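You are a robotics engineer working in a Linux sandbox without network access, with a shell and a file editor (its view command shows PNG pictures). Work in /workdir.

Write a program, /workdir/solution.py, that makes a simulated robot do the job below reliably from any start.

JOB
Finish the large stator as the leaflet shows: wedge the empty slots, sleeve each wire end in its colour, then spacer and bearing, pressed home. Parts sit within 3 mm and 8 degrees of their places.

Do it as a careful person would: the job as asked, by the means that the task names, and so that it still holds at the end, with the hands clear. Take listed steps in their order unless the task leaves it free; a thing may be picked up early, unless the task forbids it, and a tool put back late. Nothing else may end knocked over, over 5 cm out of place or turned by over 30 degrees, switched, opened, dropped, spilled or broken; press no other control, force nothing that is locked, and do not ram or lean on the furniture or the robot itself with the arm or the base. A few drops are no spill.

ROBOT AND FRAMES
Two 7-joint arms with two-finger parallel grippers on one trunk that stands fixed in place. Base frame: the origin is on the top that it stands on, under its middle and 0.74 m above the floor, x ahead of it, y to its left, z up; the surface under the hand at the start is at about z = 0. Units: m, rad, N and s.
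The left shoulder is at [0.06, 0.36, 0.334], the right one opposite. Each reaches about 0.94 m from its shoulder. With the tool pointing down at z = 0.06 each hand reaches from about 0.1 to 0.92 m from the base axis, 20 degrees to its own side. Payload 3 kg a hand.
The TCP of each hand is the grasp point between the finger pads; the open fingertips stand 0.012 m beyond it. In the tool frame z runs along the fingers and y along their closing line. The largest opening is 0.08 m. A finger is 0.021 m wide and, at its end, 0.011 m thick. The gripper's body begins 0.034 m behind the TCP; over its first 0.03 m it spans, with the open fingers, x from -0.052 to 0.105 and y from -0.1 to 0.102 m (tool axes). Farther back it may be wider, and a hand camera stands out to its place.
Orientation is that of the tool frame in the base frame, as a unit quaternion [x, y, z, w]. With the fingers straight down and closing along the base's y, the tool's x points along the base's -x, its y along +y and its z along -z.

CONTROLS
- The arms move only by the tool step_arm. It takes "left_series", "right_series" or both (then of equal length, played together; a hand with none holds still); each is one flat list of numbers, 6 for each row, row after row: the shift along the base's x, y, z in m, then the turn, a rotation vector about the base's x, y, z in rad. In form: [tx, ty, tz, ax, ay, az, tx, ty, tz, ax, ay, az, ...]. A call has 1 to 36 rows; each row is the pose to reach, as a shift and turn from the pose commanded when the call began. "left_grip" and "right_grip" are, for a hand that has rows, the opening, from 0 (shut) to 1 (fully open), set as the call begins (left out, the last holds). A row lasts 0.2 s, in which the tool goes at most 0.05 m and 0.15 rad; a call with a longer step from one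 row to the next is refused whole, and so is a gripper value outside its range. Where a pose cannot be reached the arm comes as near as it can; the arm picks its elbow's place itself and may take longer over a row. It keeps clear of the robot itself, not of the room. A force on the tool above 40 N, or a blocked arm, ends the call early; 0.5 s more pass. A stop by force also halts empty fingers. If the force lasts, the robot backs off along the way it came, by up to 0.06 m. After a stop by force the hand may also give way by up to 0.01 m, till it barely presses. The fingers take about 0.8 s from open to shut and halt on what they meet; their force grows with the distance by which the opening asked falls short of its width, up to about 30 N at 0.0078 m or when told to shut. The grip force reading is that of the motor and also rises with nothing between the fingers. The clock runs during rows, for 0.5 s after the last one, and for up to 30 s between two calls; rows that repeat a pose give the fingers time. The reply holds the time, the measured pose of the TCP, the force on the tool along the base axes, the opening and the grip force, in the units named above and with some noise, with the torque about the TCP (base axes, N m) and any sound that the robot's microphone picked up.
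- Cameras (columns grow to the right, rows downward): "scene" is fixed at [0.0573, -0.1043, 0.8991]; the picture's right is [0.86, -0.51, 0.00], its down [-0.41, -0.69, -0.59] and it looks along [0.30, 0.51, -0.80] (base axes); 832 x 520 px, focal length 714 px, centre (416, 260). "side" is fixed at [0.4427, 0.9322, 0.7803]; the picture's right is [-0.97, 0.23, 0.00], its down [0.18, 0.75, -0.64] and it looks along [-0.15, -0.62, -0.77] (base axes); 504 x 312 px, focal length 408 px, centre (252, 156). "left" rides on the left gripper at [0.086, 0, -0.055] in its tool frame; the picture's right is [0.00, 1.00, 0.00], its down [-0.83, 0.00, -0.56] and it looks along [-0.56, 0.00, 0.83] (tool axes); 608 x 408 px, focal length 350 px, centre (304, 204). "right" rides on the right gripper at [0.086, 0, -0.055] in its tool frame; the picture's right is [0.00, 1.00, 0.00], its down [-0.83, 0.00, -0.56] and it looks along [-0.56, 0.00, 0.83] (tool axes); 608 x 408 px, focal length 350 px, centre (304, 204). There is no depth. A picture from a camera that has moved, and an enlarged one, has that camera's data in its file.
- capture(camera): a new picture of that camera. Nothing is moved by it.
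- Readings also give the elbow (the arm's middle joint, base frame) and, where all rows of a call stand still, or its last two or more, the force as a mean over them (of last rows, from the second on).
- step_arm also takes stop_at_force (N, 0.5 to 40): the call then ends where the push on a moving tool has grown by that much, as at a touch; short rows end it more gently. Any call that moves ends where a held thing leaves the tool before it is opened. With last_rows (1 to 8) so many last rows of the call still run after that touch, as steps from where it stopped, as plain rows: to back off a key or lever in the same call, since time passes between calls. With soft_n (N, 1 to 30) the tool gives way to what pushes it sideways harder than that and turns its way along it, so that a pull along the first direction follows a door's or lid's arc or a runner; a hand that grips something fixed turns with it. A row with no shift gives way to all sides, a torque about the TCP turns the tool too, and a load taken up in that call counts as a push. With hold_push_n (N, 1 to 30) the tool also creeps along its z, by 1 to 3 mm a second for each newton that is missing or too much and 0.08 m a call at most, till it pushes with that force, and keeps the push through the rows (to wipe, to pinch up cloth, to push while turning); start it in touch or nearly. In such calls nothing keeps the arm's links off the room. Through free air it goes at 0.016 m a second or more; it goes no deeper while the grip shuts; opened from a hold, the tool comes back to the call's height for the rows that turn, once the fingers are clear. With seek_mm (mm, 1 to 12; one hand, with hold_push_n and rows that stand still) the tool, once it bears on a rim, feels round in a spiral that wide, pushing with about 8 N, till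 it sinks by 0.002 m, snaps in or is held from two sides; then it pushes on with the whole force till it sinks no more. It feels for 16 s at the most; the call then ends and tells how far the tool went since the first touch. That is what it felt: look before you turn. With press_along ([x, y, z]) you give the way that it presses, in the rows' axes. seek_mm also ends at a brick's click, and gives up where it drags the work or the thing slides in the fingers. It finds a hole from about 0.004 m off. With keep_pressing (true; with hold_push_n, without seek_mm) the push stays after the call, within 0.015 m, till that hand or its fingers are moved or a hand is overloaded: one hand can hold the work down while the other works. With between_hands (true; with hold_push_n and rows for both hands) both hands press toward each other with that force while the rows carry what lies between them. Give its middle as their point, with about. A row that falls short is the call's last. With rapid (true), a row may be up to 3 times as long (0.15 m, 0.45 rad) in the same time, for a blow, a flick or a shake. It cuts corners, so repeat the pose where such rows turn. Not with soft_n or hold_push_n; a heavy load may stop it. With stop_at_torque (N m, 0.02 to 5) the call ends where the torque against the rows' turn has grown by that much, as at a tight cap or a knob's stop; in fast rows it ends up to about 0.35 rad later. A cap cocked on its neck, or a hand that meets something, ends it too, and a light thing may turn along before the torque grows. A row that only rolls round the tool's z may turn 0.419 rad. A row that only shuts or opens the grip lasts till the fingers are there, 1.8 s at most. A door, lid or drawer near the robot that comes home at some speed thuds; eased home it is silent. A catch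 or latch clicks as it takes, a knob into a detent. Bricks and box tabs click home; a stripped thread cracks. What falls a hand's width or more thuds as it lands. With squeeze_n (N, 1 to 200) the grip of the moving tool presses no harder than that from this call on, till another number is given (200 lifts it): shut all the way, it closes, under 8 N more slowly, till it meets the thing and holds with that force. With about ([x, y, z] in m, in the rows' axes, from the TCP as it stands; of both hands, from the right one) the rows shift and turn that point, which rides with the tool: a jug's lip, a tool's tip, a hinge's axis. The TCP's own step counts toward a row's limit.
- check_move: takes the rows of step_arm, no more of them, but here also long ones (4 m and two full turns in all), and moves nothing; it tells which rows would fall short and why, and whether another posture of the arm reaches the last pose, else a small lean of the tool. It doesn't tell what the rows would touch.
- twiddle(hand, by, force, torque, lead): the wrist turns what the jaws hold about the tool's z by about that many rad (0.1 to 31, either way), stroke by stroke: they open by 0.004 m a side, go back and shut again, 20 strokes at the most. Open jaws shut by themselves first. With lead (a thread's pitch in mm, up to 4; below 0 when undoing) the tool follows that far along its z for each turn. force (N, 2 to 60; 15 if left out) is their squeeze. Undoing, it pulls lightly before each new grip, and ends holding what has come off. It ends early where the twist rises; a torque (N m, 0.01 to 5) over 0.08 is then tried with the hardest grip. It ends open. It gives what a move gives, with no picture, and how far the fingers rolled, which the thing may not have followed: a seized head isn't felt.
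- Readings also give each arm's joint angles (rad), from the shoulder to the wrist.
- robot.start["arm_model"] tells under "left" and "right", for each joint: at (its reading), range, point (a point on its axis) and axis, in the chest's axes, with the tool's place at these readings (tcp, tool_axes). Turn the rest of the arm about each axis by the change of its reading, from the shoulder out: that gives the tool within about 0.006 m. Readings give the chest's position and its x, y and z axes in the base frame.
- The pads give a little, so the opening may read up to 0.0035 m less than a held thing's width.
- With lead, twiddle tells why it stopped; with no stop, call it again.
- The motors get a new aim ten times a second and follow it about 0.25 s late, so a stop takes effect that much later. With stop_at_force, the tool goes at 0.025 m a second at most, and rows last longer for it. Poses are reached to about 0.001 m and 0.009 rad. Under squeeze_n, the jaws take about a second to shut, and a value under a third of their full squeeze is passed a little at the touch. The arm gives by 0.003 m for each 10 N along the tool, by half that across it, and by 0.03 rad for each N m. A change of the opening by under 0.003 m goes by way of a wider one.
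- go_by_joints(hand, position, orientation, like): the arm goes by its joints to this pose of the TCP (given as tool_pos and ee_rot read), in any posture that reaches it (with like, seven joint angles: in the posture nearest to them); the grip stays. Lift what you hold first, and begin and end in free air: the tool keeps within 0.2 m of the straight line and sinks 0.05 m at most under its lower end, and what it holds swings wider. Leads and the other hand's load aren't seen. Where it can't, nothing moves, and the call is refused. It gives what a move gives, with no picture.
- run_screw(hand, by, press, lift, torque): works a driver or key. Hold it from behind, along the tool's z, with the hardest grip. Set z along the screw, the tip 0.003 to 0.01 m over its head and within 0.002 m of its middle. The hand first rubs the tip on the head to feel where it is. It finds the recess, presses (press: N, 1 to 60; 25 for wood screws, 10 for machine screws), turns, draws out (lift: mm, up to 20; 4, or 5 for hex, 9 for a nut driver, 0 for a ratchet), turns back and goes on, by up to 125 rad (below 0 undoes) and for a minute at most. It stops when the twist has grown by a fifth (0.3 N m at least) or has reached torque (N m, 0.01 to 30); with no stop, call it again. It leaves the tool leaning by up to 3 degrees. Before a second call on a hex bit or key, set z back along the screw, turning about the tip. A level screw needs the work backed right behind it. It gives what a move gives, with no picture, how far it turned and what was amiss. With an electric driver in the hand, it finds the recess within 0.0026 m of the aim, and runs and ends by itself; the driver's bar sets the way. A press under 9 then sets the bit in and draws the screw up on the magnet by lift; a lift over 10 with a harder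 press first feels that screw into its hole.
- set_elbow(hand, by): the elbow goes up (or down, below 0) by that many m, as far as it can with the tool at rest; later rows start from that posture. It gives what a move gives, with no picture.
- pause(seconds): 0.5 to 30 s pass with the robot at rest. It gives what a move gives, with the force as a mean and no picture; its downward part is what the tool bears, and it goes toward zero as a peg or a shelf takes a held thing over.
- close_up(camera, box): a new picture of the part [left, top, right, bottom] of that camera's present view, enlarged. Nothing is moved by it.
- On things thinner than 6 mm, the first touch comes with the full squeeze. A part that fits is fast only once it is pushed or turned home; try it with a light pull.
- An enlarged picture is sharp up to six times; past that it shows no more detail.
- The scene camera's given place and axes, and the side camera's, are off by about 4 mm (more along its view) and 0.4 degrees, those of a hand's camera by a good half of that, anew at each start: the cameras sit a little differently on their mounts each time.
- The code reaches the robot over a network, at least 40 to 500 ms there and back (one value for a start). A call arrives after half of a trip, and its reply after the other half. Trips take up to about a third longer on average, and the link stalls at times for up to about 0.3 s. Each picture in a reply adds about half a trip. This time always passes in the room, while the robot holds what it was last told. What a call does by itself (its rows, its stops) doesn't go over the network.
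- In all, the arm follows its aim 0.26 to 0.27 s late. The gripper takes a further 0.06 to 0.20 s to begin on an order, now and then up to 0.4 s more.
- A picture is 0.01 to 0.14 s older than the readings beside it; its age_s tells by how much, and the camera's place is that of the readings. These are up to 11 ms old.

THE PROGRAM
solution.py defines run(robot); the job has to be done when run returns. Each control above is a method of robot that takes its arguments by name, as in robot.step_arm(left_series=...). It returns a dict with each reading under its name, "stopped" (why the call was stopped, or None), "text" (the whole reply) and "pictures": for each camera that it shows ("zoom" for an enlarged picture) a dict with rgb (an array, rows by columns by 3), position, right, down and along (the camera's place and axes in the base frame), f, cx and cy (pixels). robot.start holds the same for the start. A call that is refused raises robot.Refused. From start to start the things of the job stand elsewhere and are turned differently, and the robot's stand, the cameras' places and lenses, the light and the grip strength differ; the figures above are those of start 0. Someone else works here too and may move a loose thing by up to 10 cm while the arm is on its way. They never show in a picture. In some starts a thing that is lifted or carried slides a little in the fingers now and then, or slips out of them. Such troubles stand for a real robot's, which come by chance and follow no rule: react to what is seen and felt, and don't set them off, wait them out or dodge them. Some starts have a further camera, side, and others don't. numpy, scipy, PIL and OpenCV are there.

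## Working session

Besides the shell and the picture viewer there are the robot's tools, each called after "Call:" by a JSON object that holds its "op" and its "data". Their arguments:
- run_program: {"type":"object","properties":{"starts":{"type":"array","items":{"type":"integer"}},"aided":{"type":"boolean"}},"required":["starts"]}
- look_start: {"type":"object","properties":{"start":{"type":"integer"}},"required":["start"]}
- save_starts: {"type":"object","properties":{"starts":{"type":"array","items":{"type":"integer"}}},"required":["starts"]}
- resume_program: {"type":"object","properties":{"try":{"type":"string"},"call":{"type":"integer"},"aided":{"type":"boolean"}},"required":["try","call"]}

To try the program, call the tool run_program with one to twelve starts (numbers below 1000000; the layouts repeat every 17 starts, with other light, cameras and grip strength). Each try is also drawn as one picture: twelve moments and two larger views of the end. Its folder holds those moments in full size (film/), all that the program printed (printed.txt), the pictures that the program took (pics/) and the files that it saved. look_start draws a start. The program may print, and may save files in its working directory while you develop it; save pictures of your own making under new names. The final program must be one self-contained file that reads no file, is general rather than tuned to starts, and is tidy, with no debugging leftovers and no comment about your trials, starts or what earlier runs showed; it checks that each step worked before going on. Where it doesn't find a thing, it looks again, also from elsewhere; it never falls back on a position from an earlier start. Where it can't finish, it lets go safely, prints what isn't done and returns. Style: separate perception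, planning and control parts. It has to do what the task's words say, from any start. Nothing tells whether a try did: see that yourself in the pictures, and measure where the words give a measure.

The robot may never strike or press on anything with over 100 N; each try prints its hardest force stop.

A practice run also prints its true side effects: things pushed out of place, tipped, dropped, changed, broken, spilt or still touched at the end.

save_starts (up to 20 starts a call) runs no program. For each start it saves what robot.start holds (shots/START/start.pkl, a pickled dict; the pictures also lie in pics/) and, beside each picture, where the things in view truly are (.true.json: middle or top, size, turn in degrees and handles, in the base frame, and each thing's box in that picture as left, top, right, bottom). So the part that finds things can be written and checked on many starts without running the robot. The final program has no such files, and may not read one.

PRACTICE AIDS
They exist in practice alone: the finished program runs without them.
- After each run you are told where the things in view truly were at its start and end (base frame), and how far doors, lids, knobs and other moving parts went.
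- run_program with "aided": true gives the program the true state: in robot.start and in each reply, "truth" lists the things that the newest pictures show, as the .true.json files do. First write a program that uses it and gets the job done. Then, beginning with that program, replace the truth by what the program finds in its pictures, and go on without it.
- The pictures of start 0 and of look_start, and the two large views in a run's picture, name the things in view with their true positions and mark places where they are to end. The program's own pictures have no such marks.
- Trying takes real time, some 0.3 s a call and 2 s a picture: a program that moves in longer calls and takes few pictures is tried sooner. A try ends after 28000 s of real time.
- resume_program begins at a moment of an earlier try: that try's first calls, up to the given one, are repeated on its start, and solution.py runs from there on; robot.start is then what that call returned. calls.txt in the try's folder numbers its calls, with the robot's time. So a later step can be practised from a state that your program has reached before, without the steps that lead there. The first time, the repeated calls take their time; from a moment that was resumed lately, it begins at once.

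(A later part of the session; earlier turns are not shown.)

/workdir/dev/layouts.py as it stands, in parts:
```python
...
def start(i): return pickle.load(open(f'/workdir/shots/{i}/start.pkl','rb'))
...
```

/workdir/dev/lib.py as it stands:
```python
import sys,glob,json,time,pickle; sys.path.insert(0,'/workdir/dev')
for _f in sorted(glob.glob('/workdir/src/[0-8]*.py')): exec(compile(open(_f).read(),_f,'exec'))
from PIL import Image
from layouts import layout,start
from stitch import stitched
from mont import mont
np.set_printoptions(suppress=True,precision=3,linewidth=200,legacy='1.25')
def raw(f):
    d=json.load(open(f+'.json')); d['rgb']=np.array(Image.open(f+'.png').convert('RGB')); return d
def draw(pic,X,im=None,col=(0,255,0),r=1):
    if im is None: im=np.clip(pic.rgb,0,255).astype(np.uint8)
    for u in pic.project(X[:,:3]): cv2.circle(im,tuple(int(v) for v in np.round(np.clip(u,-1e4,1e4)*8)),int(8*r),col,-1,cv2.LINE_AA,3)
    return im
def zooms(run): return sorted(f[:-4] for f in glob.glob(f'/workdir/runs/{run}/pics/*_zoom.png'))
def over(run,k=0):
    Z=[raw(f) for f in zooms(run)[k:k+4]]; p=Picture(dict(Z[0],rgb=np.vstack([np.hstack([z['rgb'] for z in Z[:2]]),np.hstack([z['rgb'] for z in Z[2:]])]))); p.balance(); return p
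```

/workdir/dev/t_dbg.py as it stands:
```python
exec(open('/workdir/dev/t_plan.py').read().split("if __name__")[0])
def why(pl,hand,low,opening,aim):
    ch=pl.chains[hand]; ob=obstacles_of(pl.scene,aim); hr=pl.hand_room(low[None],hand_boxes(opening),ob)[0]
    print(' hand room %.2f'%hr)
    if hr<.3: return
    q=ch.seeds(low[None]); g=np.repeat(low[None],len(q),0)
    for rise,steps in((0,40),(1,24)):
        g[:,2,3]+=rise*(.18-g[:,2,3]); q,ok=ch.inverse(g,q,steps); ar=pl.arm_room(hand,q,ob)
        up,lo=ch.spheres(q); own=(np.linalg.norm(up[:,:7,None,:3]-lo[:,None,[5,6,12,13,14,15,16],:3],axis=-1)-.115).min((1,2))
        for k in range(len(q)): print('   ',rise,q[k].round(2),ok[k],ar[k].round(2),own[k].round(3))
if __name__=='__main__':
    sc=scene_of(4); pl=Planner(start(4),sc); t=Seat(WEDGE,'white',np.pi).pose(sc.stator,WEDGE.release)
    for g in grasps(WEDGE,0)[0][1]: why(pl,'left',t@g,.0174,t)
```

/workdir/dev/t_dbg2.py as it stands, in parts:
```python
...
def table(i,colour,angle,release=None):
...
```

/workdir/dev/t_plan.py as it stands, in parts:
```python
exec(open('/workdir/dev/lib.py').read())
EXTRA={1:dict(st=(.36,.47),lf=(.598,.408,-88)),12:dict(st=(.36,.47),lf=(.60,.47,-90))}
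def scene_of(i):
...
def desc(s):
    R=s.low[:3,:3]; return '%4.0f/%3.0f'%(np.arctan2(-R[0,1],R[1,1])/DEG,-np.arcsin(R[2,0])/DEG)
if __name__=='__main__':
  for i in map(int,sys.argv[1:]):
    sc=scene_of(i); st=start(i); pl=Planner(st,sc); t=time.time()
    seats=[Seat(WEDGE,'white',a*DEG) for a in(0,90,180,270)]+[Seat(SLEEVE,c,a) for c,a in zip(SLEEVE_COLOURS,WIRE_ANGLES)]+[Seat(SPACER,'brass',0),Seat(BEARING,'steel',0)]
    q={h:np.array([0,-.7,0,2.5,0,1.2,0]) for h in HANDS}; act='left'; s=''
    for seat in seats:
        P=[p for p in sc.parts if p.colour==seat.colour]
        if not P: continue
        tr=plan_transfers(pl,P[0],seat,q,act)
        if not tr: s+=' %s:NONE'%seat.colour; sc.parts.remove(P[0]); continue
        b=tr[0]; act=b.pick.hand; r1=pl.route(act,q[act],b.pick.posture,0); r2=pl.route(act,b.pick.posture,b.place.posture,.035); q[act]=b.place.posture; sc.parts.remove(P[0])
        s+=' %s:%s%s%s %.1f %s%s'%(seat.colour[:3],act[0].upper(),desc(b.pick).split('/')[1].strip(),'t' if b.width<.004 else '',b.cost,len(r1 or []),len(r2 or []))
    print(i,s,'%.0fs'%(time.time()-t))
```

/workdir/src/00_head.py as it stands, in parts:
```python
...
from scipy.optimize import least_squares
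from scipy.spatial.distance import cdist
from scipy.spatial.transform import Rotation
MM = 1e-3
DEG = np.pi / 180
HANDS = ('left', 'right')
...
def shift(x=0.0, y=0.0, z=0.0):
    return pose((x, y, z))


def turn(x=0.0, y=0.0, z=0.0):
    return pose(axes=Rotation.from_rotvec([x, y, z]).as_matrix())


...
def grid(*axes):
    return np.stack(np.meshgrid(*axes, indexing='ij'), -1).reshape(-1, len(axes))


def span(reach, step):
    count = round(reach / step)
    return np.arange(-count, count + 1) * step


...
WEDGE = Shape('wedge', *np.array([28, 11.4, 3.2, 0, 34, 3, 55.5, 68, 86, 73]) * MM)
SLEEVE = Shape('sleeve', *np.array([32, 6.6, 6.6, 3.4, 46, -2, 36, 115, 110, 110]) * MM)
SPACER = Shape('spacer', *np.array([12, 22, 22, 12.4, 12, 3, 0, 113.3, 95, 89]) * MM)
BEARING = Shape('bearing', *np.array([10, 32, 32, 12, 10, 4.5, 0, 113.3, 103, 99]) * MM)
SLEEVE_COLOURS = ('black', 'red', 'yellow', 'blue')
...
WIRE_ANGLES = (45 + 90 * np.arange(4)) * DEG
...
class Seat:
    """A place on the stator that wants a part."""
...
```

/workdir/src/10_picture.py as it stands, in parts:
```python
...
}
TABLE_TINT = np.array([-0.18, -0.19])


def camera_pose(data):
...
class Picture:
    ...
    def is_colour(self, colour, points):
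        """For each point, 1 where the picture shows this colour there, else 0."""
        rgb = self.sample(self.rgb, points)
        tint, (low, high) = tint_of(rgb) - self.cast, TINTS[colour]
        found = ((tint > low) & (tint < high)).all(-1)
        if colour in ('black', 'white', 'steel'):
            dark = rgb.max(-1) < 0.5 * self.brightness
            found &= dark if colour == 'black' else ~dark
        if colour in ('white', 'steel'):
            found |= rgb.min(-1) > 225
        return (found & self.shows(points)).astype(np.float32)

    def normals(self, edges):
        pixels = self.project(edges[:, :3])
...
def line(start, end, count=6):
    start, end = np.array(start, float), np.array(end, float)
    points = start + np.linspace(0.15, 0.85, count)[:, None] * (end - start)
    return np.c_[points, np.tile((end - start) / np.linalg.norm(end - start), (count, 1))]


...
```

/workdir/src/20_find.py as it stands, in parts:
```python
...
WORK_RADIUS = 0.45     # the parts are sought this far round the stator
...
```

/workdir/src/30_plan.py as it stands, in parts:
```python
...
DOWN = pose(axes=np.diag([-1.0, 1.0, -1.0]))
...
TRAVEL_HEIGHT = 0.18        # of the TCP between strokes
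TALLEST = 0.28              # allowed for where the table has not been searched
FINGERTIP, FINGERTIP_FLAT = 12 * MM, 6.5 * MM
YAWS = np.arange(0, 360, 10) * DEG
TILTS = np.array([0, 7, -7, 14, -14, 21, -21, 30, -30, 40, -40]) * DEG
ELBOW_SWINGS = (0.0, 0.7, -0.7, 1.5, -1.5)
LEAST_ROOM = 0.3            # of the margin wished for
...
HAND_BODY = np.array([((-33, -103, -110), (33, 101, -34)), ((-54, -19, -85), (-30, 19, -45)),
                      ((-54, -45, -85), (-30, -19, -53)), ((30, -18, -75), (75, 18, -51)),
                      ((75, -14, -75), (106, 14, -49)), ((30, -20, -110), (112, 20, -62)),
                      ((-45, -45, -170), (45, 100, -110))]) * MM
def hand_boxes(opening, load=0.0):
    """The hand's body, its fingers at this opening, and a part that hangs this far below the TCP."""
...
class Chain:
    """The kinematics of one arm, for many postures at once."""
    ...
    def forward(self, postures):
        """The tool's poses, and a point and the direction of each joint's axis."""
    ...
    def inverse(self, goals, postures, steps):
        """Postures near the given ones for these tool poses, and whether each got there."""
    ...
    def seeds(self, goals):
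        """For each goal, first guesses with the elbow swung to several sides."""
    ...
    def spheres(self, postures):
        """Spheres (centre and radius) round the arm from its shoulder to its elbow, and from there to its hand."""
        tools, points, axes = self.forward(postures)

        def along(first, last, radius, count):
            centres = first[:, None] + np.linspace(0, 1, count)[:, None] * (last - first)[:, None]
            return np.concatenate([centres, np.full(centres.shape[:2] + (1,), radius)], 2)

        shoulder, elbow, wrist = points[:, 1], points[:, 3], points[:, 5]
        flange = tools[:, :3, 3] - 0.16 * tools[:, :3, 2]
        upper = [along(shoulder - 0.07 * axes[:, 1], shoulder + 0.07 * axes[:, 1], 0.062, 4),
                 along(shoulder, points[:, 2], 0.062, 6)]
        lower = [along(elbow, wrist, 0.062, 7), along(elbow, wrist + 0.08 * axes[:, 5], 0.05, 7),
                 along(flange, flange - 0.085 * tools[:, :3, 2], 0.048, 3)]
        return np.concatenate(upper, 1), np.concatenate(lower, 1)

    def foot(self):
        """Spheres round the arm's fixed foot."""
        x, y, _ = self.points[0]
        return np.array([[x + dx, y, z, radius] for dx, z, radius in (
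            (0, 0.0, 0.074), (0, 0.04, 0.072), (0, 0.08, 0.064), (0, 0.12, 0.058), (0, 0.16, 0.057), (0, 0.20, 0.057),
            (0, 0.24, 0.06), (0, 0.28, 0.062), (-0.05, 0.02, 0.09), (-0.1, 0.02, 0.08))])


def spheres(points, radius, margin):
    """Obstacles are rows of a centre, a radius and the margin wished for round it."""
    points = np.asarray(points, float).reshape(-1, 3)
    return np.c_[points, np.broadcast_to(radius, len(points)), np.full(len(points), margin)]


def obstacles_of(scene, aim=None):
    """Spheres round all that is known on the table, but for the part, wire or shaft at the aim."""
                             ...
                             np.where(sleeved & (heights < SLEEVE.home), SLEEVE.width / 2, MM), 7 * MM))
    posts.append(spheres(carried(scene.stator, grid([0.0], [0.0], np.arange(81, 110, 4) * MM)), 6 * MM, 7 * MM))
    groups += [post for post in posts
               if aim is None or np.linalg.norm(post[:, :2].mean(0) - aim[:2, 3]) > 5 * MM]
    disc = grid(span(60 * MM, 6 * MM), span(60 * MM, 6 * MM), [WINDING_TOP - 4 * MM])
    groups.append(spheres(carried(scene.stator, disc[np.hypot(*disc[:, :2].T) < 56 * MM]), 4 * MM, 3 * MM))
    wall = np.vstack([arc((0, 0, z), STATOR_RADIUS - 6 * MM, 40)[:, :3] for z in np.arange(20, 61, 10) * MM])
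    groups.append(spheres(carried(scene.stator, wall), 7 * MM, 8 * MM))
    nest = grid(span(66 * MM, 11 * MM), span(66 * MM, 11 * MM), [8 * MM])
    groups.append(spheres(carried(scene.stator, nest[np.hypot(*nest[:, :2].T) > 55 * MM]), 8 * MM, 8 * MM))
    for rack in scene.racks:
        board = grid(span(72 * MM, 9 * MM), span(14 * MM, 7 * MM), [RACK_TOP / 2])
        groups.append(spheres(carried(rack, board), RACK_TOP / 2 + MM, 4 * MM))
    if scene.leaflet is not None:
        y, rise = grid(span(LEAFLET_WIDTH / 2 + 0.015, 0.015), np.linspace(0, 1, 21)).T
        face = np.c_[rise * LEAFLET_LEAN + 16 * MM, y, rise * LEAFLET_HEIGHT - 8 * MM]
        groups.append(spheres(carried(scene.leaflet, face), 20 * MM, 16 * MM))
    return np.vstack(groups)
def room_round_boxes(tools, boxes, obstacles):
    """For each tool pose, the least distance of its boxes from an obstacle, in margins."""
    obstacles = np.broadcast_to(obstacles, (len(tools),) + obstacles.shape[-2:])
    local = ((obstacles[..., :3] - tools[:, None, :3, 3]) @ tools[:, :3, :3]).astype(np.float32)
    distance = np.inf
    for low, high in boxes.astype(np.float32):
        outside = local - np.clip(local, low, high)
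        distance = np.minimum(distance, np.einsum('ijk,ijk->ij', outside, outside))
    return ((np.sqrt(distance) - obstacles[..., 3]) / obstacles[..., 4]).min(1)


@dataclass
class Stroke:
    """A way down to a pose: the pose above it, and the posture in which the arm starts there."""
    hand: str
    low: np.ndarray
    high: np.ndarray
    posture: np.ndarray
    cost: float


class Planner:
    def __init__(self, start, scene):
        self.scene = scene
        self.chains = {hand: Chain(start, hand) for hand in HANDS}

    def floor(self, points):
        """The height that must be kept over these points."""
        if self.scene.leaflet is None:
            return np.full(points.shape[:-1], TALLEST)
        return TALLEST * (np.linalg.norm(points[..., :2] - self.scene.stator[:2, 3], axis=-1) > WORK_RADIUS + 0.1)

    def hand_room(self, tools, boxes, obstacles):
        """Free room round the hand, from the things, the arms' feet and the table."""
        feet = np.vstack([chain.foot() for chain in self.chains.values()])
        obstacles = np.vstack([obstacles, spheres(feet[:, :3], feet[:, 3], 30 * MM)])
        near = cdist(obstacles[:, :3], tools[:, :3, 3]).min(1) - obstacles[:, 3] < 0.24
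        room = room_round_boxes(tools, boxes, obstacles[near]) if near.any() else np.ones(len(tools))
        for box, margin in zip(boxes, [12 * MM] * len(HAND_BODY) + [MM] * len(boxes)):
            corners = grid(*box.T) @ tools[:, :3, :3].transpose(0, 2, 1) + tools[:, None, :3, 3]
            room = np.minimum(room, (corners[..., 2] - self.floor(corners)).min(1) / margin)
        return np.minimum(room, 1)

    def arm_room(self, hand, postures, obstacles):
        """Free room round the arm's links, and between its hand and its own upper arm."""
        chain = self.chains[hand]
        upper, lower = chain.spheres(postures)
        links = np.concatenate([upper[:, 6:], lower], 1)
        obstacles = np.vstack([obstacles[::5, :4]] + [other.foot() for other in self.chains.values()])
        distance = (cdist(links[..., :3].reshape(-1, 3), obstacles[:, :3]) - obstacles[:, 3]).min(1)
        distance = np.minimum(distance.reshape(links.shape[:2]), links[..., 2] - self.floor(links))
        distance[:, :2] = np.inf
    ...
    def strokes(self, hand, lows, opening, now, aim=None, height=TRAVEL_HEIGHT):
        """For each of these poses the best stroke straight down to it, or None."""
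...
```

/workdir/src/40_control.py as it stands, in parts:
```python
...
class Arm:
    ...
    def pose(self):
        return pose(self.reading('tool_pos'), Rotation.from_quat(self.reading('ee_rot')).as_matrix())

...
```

View /tmp/a.png

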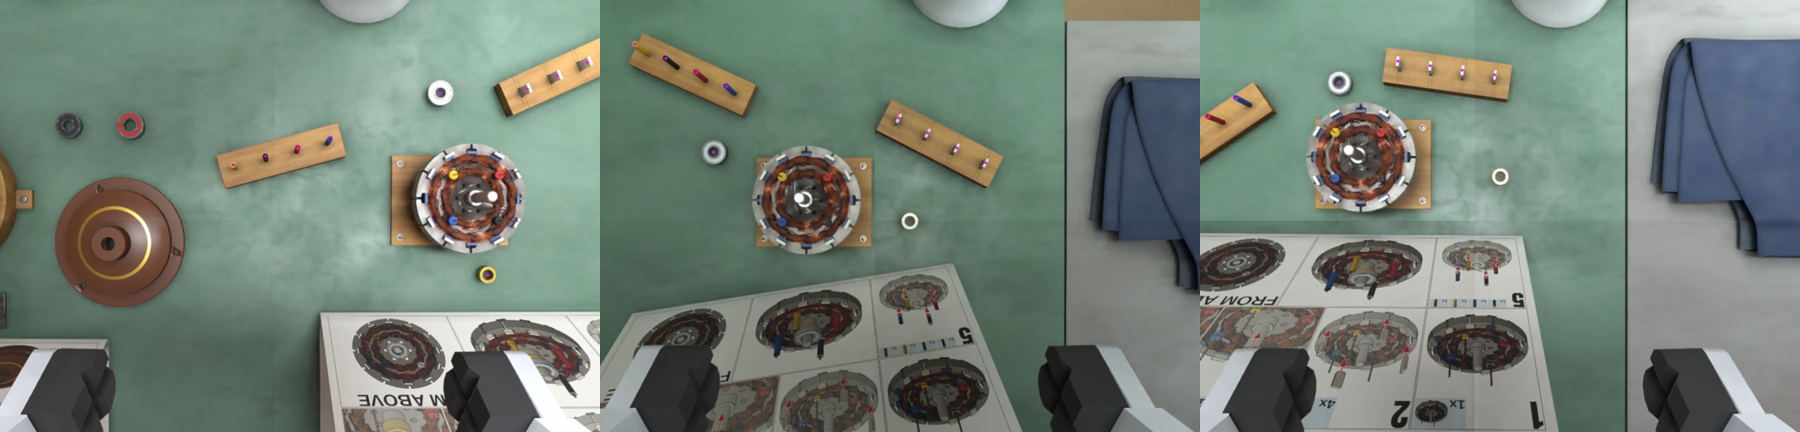

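```bash
cd /workdir; python3 - <<'E'
f='src/10_picture.py'; s=open(f).read()
s=s.replace("""        if colour in ('white', 'steel'):
            found |= rgb.min(-1) > 225
""","""        if colour in ('white', 'steel'):
            found |= rgb.min(-1) > GLARE
        if colour == 'brass':
            found |= rgb[..., :2].min(-1) > 0.8 * GLARE
""").replace("TABLE_TINT = np.array([-0.18, -0.19])\n","TABLE_TINT = np.array([-0.18, -0.19])\nGLARE = 225\n")
open(f,'w').write(s)
f='src/30_plan.py'; s=open(f).read()
s=s.replace("nest = grid(span(66 * MM, 11 * MM), span(66 * MM, 11 * MM), [8 * MM])","nest = grid(span(51 * MM, 8.5 * MM), span(68 * MM, 8.5 * MM), [8 * MM])").replace("nest[np.hypot(*nest[:, :2].T) > 55 * MM]","nest[np.hypot(*nest[:, :2].T) > 50 * MM]")
open(f,'w').write(s)
E
sed -i 's/lf=(.60,.47,-90)/lf=(.5975,.49,-90)/' dev/t_plan.py
cat > /tmp/t.py <<'E'
exec(open('/workdir/dev/t_plan.py').read().split("if __name__")[0])
q0=np.array([0,-.7,0,2.5,0,1.2,0])
for i,c in((12,'brass'),(12,'steel'),(15,'brass'),(7,'brass')):
    sc=scene_of(i); pl=Planner(start(i),sc); P=[p for p in sc.parts if p.colour==c][0]; sc.parts=[p for p in sc.parts if p.shape in(SPACER,BEARING)]
    sc.filled=[Seat(SLEEVE,'x',a) for a in WIRE_ANGLES]; ob=obstacles_of(sc,P.pose)
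    for rise,roll in((0,0),(4,0),(3,8),(3,-8)):
        G=grid(np.arange(0,360,3),np.arange(-45,46,5),[-4,0,4])
        T=np.array([P.pose@shift(z=P.shape.hold+rise*MM+max(0,.012*(np.cos(t*DEG)-1)+.0065*abs(np.sin(t*DEG))))@turn(z=y*DEG)@shift(dx*MM)@turn(x=roll*DEG)@turn(y=t*DEG)@DOWN for y,t,dx in G])
        r=np.concatenate([pl.hand_room(T[k:k+500],hand_boxes(P.shape.width+.008),ob) for k in range(0,len(T),500)]); ok=np.argsort(-r)[:300]; ok=ok[r[ok]>.3]
        s='%d %s rise %d roll %d: n=%d best %.2f %s'%(i,c,rise,roll,(r>.3).sum(),r.max(),G[r.argmax()])
        for h in HANDS:
            if not len(ok): break
            S=pl.strokes(h,T[ok],P.shape.width+.008,q0,P.pose); L=[(x.cost,G[k],r[k]) for x,k in zip(S,ok) if x]
            if L: b=min(L,key=lambda x:x[0]); s+=' | %s n=%d cost %.1f %s room %.2f'%(h,len(L),*b)
        print(s)
E
python3 /tmp/t.py
```

```text
12 brass rise 0 roll 0: n=0 best 0.28 [354  10   4]
12 brass rise 4 roll 0: n=2 best 0.35 [354  10   4] | left n=2 cost 2.7 [354  10   4] room 0.35
12 brass rise 3 roll 8: n=0 best -0.08 [348  25  -4]
12 brass rise 3 roll -8: n=12 best 0.61 [ 3 10  0] | left n=12 cost 1.7 [ 3 10  0] room 0.61
12 steel rise 0 roll 0: n=795 best 1.00 [0 5 0]
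12 steel rise 4 roll 0: n=913 best 1.00 [0 5 0]
12 steel rise 3 roll 8: n=902 best 1.00 [ 0 15 -4]
12 steel rise 3 roll -8: n=964 best 1.00 [ 0 -5  4]
15 brass rise 0 roll 0: n=15 best 0.81 [138  45   4] | right n=11 cost 3.1 [138  45   4] room 0.81
15 brass rise 4 roll 0: n=28 best 1.00 [138  45   4] | left n=3 cost 3.3 [225  10  -4] room 0.40 | right n=20 cost 2.3 [138  45   4] room 1.00
15 brass rise 3 roll 8: n=63 best 0.82 [144  40   4] | left n=14 cost 3.3 [228   5   0] room 0.72 | right n=53 cost 1.4 [228  10  -4] room 0.78
15 brass rise 3 roll -8: n=103 best 0.80 [30 20 -4] | left n=64 cost 1.0 [30 20 -4] room 0.80 | right n=80 cost 1.4 [129  30   0] room 0.76
7 brass rise 0 roll 0: n=409 best 1.00 [108 -25  -4] | right n=261 cost 0.4 [108 -25  -4] room 1.00
7 brass rise 4 roll 0: n=445 best 1.00 [108 -25  -4] | right n=272 cost 0.4 [108 -25  -4] room 1.00
7 brass rise 3 roll 8: n=520 best 1.00 [ 99 -25  -4] | right n=300 cost 0.3 [ 99 -25  -4] room 1.00
7 brass rise 3 roll -8: n=410 best 1.00 [111 -25  -4] | right n=259 cost 0.4 [111 -25  -4] room 1.00
```

```bash
cd /workdir; cat > /tmp/t.py <<'E'
exec(open('/workdir/dev/t_dbg.py').read().split("if __name__")[0])
exec(open('/workdir/dev/t_dbg.py').read().split("\n",1)[1].split("if __name__")[0])
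q0=np.array([0,-.7,0,2.5,0,1.2,0])
for i,c in((12,'steel'),):
    sc=scene_of(i); pl=Planner(start(i),sc); P=[p for p in sc.parts if p.colour==c][0]; sc.parts=[P]
    sc.filled=[Seat(SLEEVE,'x',a) for a in WIRE_ANGLES]; ob=obstacles_of(sc,P.pose)
    for rise,roll in((0,0),(3,8),(3,-8)):
        G=grid(np.arange(0,360,5),np.arange(-50,51,5),[0])
        T=np.array([P.pose@shift(z=P.shape.hold+rise*MM+max(0,.012*(np.cos(t*DEG)-1)+.0065*abs(np.sin(t*DEG))))@turn(z=y*DEG)@shift(dx*MM)@turn(x=roll*DEG)@turn(y=t*DEG)@DOWN for y,t,dx in G])
        r=np.concatenate([pl.hand_room(T[k:k+500],hand_boxes(P.shape.width+.008),ob) for k in range(0,len(T),500)]); ok=np.flatnonzero(r>.3)
        for h in HANDS:
            ch=pl.chains[h]; q,th=ch.inverse(np.repeat(T[ok],5,0),ch.seeds(T[ok]),60); ar=pl.arm_room(h,q,ob); k=np.flatnonzero(th); k=k[np.argsort(-ar[k])][:5]
            print(rise,roll,h,th.sum(),[(G[ok[j//5]][:2].tolist(),round(ar[j],2),q[j].round(1).tolist()) for j in k[:3]])
            S=pl.strokes(h,T[ok],P.shape.width+.008,q0,P.pose); print('   ',[(G[k][:2].tolist(),round(x.cost,1)) for x,k in zip(S,ok) if x][:10])
E
python3 /tmp/t.py
```

```text
Traceback (most recent call last):
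  File "/tmp/t.py", line 1, in <module>
    exec(open('/workdir/dev/t_dbg.py').read().split("if __name__")[0])
    ~~~~^^^^^^^^^^^^^^^^^^^^^^^^^^^^^^^^^^^^^^^^^^^^^^^^^^^^^^^^^^^^^^
  File "<string>", line 1
    exec(open('/workdir/dev/t_plan.py').read().split("
                                                     ^
SyntaxError: unterminated string literal (detected at line 1)
```

```bash
cd /workdir; sed -i '1,2d' /tmp/t.py; sed -i "1i exec(open('/workdir/dev/t_plan.py').read().split('if __name__')[0])" /tmp/t.py; python3 /tmp/t.py
```

```text
0 0 left 63 [([0, -15], 1.0, [-0.8, 0.2, 0.2, 2.9, 2.8, 0.3, -3.4]), ([0, 5], 1.0, [-1.8, 0.4, 0.7, 3.0, -1.8, 0.3, 0.8]), ([0, 10], 1.0, [-0.9, 0.2, 0.1, 3.0, -1.5, 0.1, 0.6])]
    []
0 0 right 95 [([240, 25], 0.02, [1.1, 1.3, 0.5, 1.0, -0.9, 0.6, -2.3]), ([235, 25], -0.13, [1.1, 1.3, 0.5, 1.0, -1.0, 0.6, -2.2]), ([230, 25], -0.34, [1.1, 1.3, 0.5, 0.9, -1.0, 0.7, -2.1])]
    []
3 8 left 107 [([0, 10], 1.0, [-1.4, 0.2, 0.6, 3.0, -1.7, 0.4, 0.9]), ([0, 10], 1.0, [-0.3, 0.2, -0.4, 3.0, -1.7, 0.1, 1.0]), ([0, 15], 1.0, [-1.0, 0.2, 0.3, 3.0, -1.4, 0.3, 0.7])]
    []
3 8 right 63 [([245, 20], -0.87, [1.2, 1.4, 0.5, 0.8, -0.9, 0.8, -2.5]), ([230, 25], -1.07, [1.2, 1.4, 0.5, 0.8, -1.0, 0.9, -2.1]), ([240, 20], -1.09, [1.2, 1.4, 0.5, 0.8, -0.9, 0.9, -2.4])]
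    []
3 -8 left 109 [([5, -5], 1.0, [-0.8, 0.3, 0.4, 2.9, 2.3, 0.1, -2.6]), ([40, 10], 1.0, [1.1, -0.5, -2.3, 3.0, -1.5, 0.3, 1.0]), ([310, -30], 1.0, [-1.0, 0.6, -0.3, 2.8, -1.9, -0.6, -0.3])]
    []
3 -8 right 195 [([240, 35], 0.5, [1.1, 1.3, 0.3, 1.1, -1.0, 0.3, -2.1]), ([240, 30], 0.39, [1.1, 1.3, 0.4, 1.1, -0.9, 0.4, -2.2]), ([235, 30], 0.37, [1.1, 1.3, 0.4, 1.1, -1.0, 0.4, -2.1])]
    [([235, 30], 3.2), ([240, 30], 3.1), ([240, 35], 3.1)]
```

```bash
cd /workdir
python3 - <<'E'
f='src/30_plan.py'; s=open(f).read()
a=s.index("@dataclass\nclass Stroke")
s=s[:a]+'''@dataclass
class Stroke:
    """A way straight down to a pose: the pose above it, and the posture in which the arm starts there."""
    hand: str
    low: np.ndarray
    high: np.ndarray
    posture: np.ndarray
    cost: float


class Planner:
    def __init__(self, start, scene):
        self.scene = scene
        self.chains = {hand: Chain(start, hand) for hand in HANDS}
        self.feet = np.vstack([chain.foot() for chain in self.chains.values()])

    def floor(self, points):
        """The height that must be kept over these points."""
        if self.scene.leaflet is None:
            return np.full(points.shape[:-1], TALLEST)
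        return TALLEST * (np.linalg.norm(points[..., :2] - self.scene.stator[:2, 3], axis=-1) > WORK_RADIUS + 0.1)

    def hand_room(self, tools, boxes, obstacles, least_margin=MM):
        """Free room round the hand, in margins up to 1, from the things, the arms' feet and the table."""
        obstacles = np.vstack([obstacles, spheres(self.feet[:, :3], self.feet[:, 3], 30 * MM)])
        obstacles[:, 4] = np.maximum(obstacles[:, 4], least_margin)
        obstacles = obstacles[cdist(obstacles[:, :3], tools[:, :3, 3]).min(1) - obstacles[:, 3] < 0.23]
        room = np.concatenate([room_round_boxes(tools[k:k + 200], boxes, obstacles) for k in range(0, len(tools), 200)])
        for k, box in enumerate(boxes):
            corners = grid(*box.T) @ tools[:, :3, :3].transpose(0, 2, 1) + tools[:, None, :3, 3]
            margin = max(least_margin, 12 * MM if k < len(HAND_BODY) else MM)
            room = np.minimum(room, (corners[..., 2] - self.floor(corners)).min(1) / margin)
        return room

    def arm_room(self, hand, postures, obstacles):
        """Free room round the arm's links, and between its hand and its own upper arm."""
        chain, margin = self.chains[hand], 30 * MM
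        upper, lower = chain.spheres(postures)
        links = np.concatenate([upper[:, -2:], lower], 1)
        obstacles = np.vstack([obstacles[::5, :4], self.feet])
        distance = (cdist(links[..., :3].reshape(-1, 3), obstacles[:, :3]) - obstacles[:, 3]).min(1)
        distance = np.minimum(distance.reshape(links.shape[:2]), links[..., 2] - self.floor(links)) - links[..., 3]
        shoulder, wrist = upper[:, :7, None], lower[:, None, -7:]
        own = np.linalg.norm(shoulder[..., :3] - wrist[..., :3], axis=-1) - shoulder[..., 3] - wrist[..., 3]
        upper = np.concatenate([upper, np.full(upper.shape[:2] + (1,), margin)], 2)
        return np.minimum(np.minimum(distance.min(1), own.min((1, 2))) / margin,
                          room_round_boxes(chain.forward(postures)[0], HAND_BODY, upper))

    def strokes(self, hand, lows, opening, now, aim=None, shortest=SHORT_STROKE):
        """The best stroke down to each of these poses that has one, the best of all first."""
        chain, obstacles, boxes = self.chains[hand], obstacles_of(self.scene, aim), hand_boxes(opening)
        lows = np.array(lows)
        room = self.hand_room(lows, boxes, obstacles)
        clear = np.flatnonzero(room > LEAST_ROOM)
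        postures, index = chain.seeds(lows[clear]), np.repeat(clear, len(ELBOW_SWINGS))
        room, slack, best = room[index], np.full(len(index), np.inf), {}
        for rise, onward in ((0.0, 0.0), (0.5, 0.0), (1.0, 0.0), (1.0, 0.5), (1.0, 1.0)):
            if not len(index):
                break
            goals = lows[index]
            goals[:, 2, 3] += rise * shortest
            goals[:, 2, 3] += onward * np.maximum(TRAVEL_HEIGHT - goals[:, 2, 3], 0)
            before = postures
            postures, there = chain.inverse(goals, postures, 12 if rise else 50)
            there &= (np.abs(postures - before).max(1) < 0.7) | (rise == 0)
            room = np.minimum(room, self.arm_room(hand, postures, obstacles))
            stretch = np.linalg.norm(chain.forward(postures)[1][:, 5] - chain.points[1], axis=1)
            slack = np.min([slack, chain.slack(postures).min(1), 8 * (0.72 - stretch)], 0)
            keep = there & (room > LEAST_ROOM)
            postures, goals, index, room, slack = (array[keep] for array in (postures, goals, index, room, slack))
            if rise == 1:
                costs = (4 * (1 - room) + 2 * np.clip(1 - slack / 0.25, 0, 1) ** 2 + 1.5 * (1 - onward)
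                         + 0.08 * np.abs(postures - now).sum(1))
                for k, goal, posture, cost in zip(index, goals, postures, costs):
                    if k not in best or cost < best[k].cost:
                        best[k] = Stroke(hand, lows[k], goal, posture, cost)
        return sorted(best.values(), key=lambda stroke: stroke.cost)

    def route(self, hand, start, goal, boxes):
        """Postures to go through, by straight lines in the joints, or None: the shortest way on a roadmap."""
        chain, obstacles = self.chains[hand], obstacles_of(self.scene)

        def rooms(postures):
            tools = chain.forward(postures)[0]
            return self.hand_room(tools, boxes, obstacles, 20 * MM), self.arm_room(hand, postures, obstacles), tools[:, 2, 3]

        ends = np.array([start, goal])
        end_hand, end_arm, _ = rooms(ends)

        def fit(postures):
            hand_room, arm_room, height = rooms(postures)
            wanted = (end_hand - 0.1 + 2 * cdist(postures, ends, 'chebyshev')).min(1)
            return (hand_room >= np.minimum(wanted, 0.95)) & (arm_room >= min(end_arm.min() - 0.1, 0.6)), height

        def clear(one, other):
            good, height = fit(np.linspace(one, other, int(np.abs(other - one).max() / 0.05) + 3))
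            return good.all() and height.min() > min(height[0], height[-1]) - 0.03

        if clear(start, goal):
            return [goal]
        random = np.random.default_rng(0)
        shares = np.clip(random.uniform(-0.5, 1.5, (500, 1)), 0, 1)
        nodes = start + shares * (goal - start) + random.normal(size=(500, 7)) * random.uniform(0.05, 0.6, (500, 1))
        nodes = np.clip(nodes, chain.low + 0.03, chain.high - 0.03)
        nodes = np.vstack([ends, nodes[fit(nodes)[0]]])
        lengths, checked = cdist(nodes, nodes) + 0.5, set()
        for _ in range(300):
            before = dijkstra(lengths, indices=1, return_predecessors=True)[1]
            path = [0]
            while path[-1] > 1 or len(path) == 1:
                path.append(before[path[-1]])
            if path[-1] != 1:
                break
            for edge in zip(path, path[1:]):
                if edge not in checked and not clear(*nodes[list(edge)]):
                    lengths[edge] = lengths[edge[::-1]] = 0
                    break
                checked.add(edge)
            else:
                return list(nodes[path[1:]])
        return None


@dataclass
class Transfer:
    """How a part gets from one place to another, and how it sits in the tool meanwhile."""
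    part: Part
    held: np.ndarray
    width: float
    pick: Stroke
    place: Stroke
    cost: float


def grasp(shape, tilt):
    """The tool's pose, in the part's frame, when it grips the part leaning about the closing line."""
    rise = max(0.0, FINGERTIP * (np.cos(tilt) - 1) + FINGERTIP_FLAT * abs(np.sin(tilt)))
    return shift(z=shape.hold + rise) @ turn(y=tilt) @ DOWN


def symmetries(shape):
    return np.array([turn(z=yaw) for yaw in ((0, np.pi) if shape is WEDGE else YAWS)])


def plan_transfers(planner, parts, target, postures, active):
    """Ways to take one of these like parts to the target, the best first.

    The active hand and an upright tool are preferred.
    """
    shape, transfers = parts[0].shape, []
    sides = [(shape.width, turn())] + [(shape.thickness, turn(z=np.pi / 2))] * (shape is WEDGE)
    for handicap, hand, tilt in sorted((3 * abs(tilt) + 1.5 * (hand != active), hand, tilt)
                                       for hand in HANDS for tilt in TILTS):
        if transfers and transfers[0].cost < handicap + 1:
            break
        for width, side in sides:
            tool = side @ grasp(shape, tilt)
            tools = symmetries(shape) @ tool
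            places = planner.strokes(hand, target @ tools, width + LETTING_GO, postures[hand], target)
            for part in parts if places else []:
                for pick in planner.strokes(hand, part.pose @ tools, width + APPROACH, postures[hand], part.pose)[:2]:
                    place = min(places, key=lambda stroke: stroke.cost + 0.1 * np.abs(stroke.posture - pick.posture).sum())
                    transfers.append(Transfer(part, np.linalg.inv(tool), width, pick, place,
                                              handicap + pick.cost + place.cost))
        transfers.sort(key=lambda transfer: transfer.cost)
    return transfers


'''
s=s.replace("""    return ((np.sqrt(distance) - obstacles[..., 3]) / obstacles[..., 4]).min(1)""","""    return ((np.sqrt(distance) - obstacles[..., 3]) / obstacles[..., 4]).min(1, initial=1.0)""")
s=s.replace("TALLEST = 0.28","SHORT_STROKE = 0.05\nAPPROACH, LETTING_GO = 10 * MM, 6 * MM      # by how much the fingers then stand wider than the part\nTALLEST = 0.28")
s=s.replace("""        lower = [along(elbow, wrist, 0.062, 7), along(elbow, wrist + 0.08 * axes[:, 5], 0.05, 7),
                 along(flange, flange - 0.085 * tools[:, :3, 2], 0.048, 3)]""","""        middle, beside = (elbow + 2 * wrist) / 3, 0.08 * axes[:, 5]
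        lower = [along(elbow, middle, 0.062, 5), along(middle + 0.6 * beside, wrist + beside, 0.05, 3),
                 along(wrist, flange - 0.085 * tools[:, :3, 2], 0.056, 2),
                 along(flange, flange - 0.045 * tools[:, :3, 2], 0.048, 2)]""")
open(f,'w').write(s)
f='src/00_head.py'; s=open(f).read()
s=s.replace("from scipy.spatial.distance","from scipy.sparse.csgraph import dijkstra\nfrom scipy.spatial.distance")
open(f,'w').write(s)
f='dev/t_plan.py'; s=open(f).read()
a=s.index("if __name__")
s=s[:a]+'''if __name__=='__main__':
  for i in map(int,sys.argv[1:]):
    sc=scene_of(i); st=start(i); pl=Planner(st,sc); t=time.time()
    seats=[Seat(WEDGE,'white',a*DEG) for a in(180,0,90,270)]+[Seat(SLEEVE,c,a) for c,a in zip(SLEEVE_COLOURS,WIRE_ANGLES)]+[Seat(SPACER,'brass',0),Seat(BEARING,'steel',0)]
    q={h:np.array([0,-.7,0,2.5,0,1.2,0]) for h in HANDS}; act='left'; s=''
    for seat in seats:
        P=[p for p in sc.parts if p.colour==seat.colour]
        if not P: continue
        tr=plan_transfers(pl,P,seat.pose(sc.stator,seat.shape.release),q,act); sc.filled.append(seat)
        if not tr: s+=' %s:NONE'%seat.colour; sc.parts.remove(P[0]); continue
        b=tr[0]; act=b.pick.hand; r1=pl.route(act,q[act],b.pick.posture,hand_boxes(b.width+.01)); sc.parts.remove(b.part); r2=pl.route(act,b.pick.posture,b.place.posture,hand_boxes(b.width,seat.shape.length+seat.shape.hold)); q[act]=b.place.posture
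        s+=' %s:%s%s%s %.1f %s%s%s'%(seat.colour[:3],act[0].upper(),desc(b.pick).split('/')[1].strip(),'t' if b.width<.004 else '',b.cost,len(r1 or []),len(r2 or []),'s'*int(b.pick.high[2,3]<.17)+'S'*int(b.place.high[2,3]<.17))
    print(i,s,'%.0fs'%(time.time()-t))
'''
open(f,'w').write(s)
E
export OMP_NUM_THREADS=1 OPENBLAS_NUM_THREADS=1; (python3 dev/t_plan.py 0 1 2 3 4 5 6 7 & python3 dev/t_plan.py 8 9 10 11 12 13 14 15 16; wait)
```

```text
0  whi:L-7 3.9 12 whi:L-0 1.4 21 whi:L-0t 1.9 11 whi:L-21 2.2 11 bla:L-0 1.2 11 red:L-14 1.8 11 yel:L-14 1.8 11 blu:L-0 1.3 11 bra:L-14 1.9 11 ste:L-14 1.5 11 72s
1  whi:L-7 5.1 12 whi:L-30 2.9 21 whi:L-30 2.9 11 whi:L-40 4.2 11 bla:L-0 0.6 11 red:L-7 1.4 11 yel:L-14 1.5 11 blu:L-0 0.8 11 bra:L-14 2.3 11 ste:L-21 3.9 11 68s
2  whi:L-7 4.1 12 whi:L-14 2.1 21 whi:L-21 2.4 11 whi:L-30 2.7 11 bla:L-0 1.2 11 red:L-14 1.8 11 yel:L-14 1.8 11 blu:L-0 1.2 11 bra:L-7 1.5 11 ste:L-14 1.3 11 54s
3  whi:R-0 2.6 12 whi:R7 1.2 11 whi:R-0t 0.7 11 whi:R-0t 2.6 11 bla:R-0 0.4 11 red:R-0 0.8 11 yel:R-0 0.8 11 blu:R14 1.5 11 bra:R-0 0.6 11 ste:R-0 0.1 11 20s
4  whi:L-7 4.9 12 whi:L-30 2.9 21 whi:L-30 2.8 11 whi:L-40 3.1 12 bla:R14 3.0 12 red:R-7 1.0 22 yel:R-0 0.2 11 blu:R-0 0.6 12 bra:L-14 2.8 11 ste:L-7 1.4 11 74s
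5  whi:R-0 2.1 11 whi:R-0 0.3 11 whi:R7 1.2 11 whi:R21 2.2 21 bla:R-0 0.3 11 red:R-0 0.2 11 yel:R-0 0.3 11 blu:R-0 0.1 11 bra:R-0 0.4 11 ste:R-0 0.2 11 20s
6  whi:R-0 2.1 11 whi:R-0 0.3 11 whi:R-0 0.4 11 whi:R7 0.7 11 bla:R-0 0.9 11 red:R-0 0.2 11 yel:R-7 1.5 11 blu:R-0 0.1 11 bra:R-7 0.9 11 ste:R-0 0.1 11 25s
7  whi:R-0 2.3 12 whi:R-0 0.9 21 whi:R-0 1.1 11 whi:R-14 1.8 11 bla:R-0 1.1 12 red:R14 1.0 11 yel:R-0 0.3 11 blu:R14 0.9 11 bra:R21 2.2 11 ste:R-0 0.7 11 29s
8  whi:R-0 2.2 11 whi:R-0 0.5 11 whi:R14 1.7 11 whi:R30 2.8 11 bla:R-0 0.5 11 red:R-0 0.2 11 yel:R-0 0.3 11 blu:R-0 0.1 11 bra:R-0 0.1 11 ste:R-0 0.4 11 40s
9  whi:L-7 4.2 12 whi:L-21 2.3 21 whi:L30 2.6 11 whi:L-40 2.9 11 bla:L14 1.6 11 red:L21 1.7 11 yel:L14 1.8 11 blu:L21 2.5 11 bra:L7 1.5 11 ste:L-14 1.6 11 83s
10  whi:R-0 2.1 11 whi:R-0 0.4 11 whi:R14 1.5 12 whi:L-0t 2.4 11 bla:L-0 0.2 11 red:L-0 1.3 11 yel:L-0 0.5 11 blu:L-0 0.1 11 bra:R-0 2.0 11 ste:R-0 0.1 11 35s
11  whi:R-0 2.2 11 whi:R-0 0.4 11 whi:R-0t 0.4 12 whi:R-0 0.8 12 bla:R-14 1.6 11 red:R-7 1.4 11 yel:R-14 2.0 11 blu:R-0 1.0 11 bra:R-0 0.2 11 ste:R-0 0.1 11 31s
12  whi:L-7 4.3 12 whi:L-21 2.4 21 whi:L-21 2.4 11 whi:L-40 3.5 11 bla:L-14 1.8 11 red:L-21 2.0 11 yel:L-14 1.6 11 blu:L-30 2.1 11 brass:NONE ste:L-7 5.1 20s 87s
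13  whi:R-0 2.1 11 whi:R-0 0.3 11 whi:R-0 0.4 11 whi:R7 0.8 11 bla:R-0 0.2 11 red:R-0 0.1 11 yel:R-0 0.8 11 blu:R-0 0.1 11 bra:R-0 1.2 11 ste:R21 1.8 12 19s
14  whi:L7 5.9 12 whi:L-7 3.8 11 whi:L-7t 3.4 11 whi:L-7t 4.1 11 bla:L-7 1.0 11 red:L-14 2.0 11 yel:L-14 1.8 11 blu:L-14 2.0 11 bra:L-21 2.0 11 ste:L-7 1.7 11 51s
15  whi:R-0 2.1 11 whi:R-0 0.3 11 whi:R-0t 0.1 11 whi:R-0t 0.8 11 yel:R-0 0.7 11 blu:R-0 0.1 11 brass:NONE ste:R-0 0.1 11 20s
16  whi:R-0 3.0 11 whi:R-14 2.7 11 whi:R-0t 0.2 11 whi:R-0t 0.4 11 bla:R-0 0.7 11 red:R-0 0.4 11 yel:R-0 0.9 11 blu:R-0 0.1 11 bra:R-0 1.2 11 ste:R14 1.0 11 20s
```

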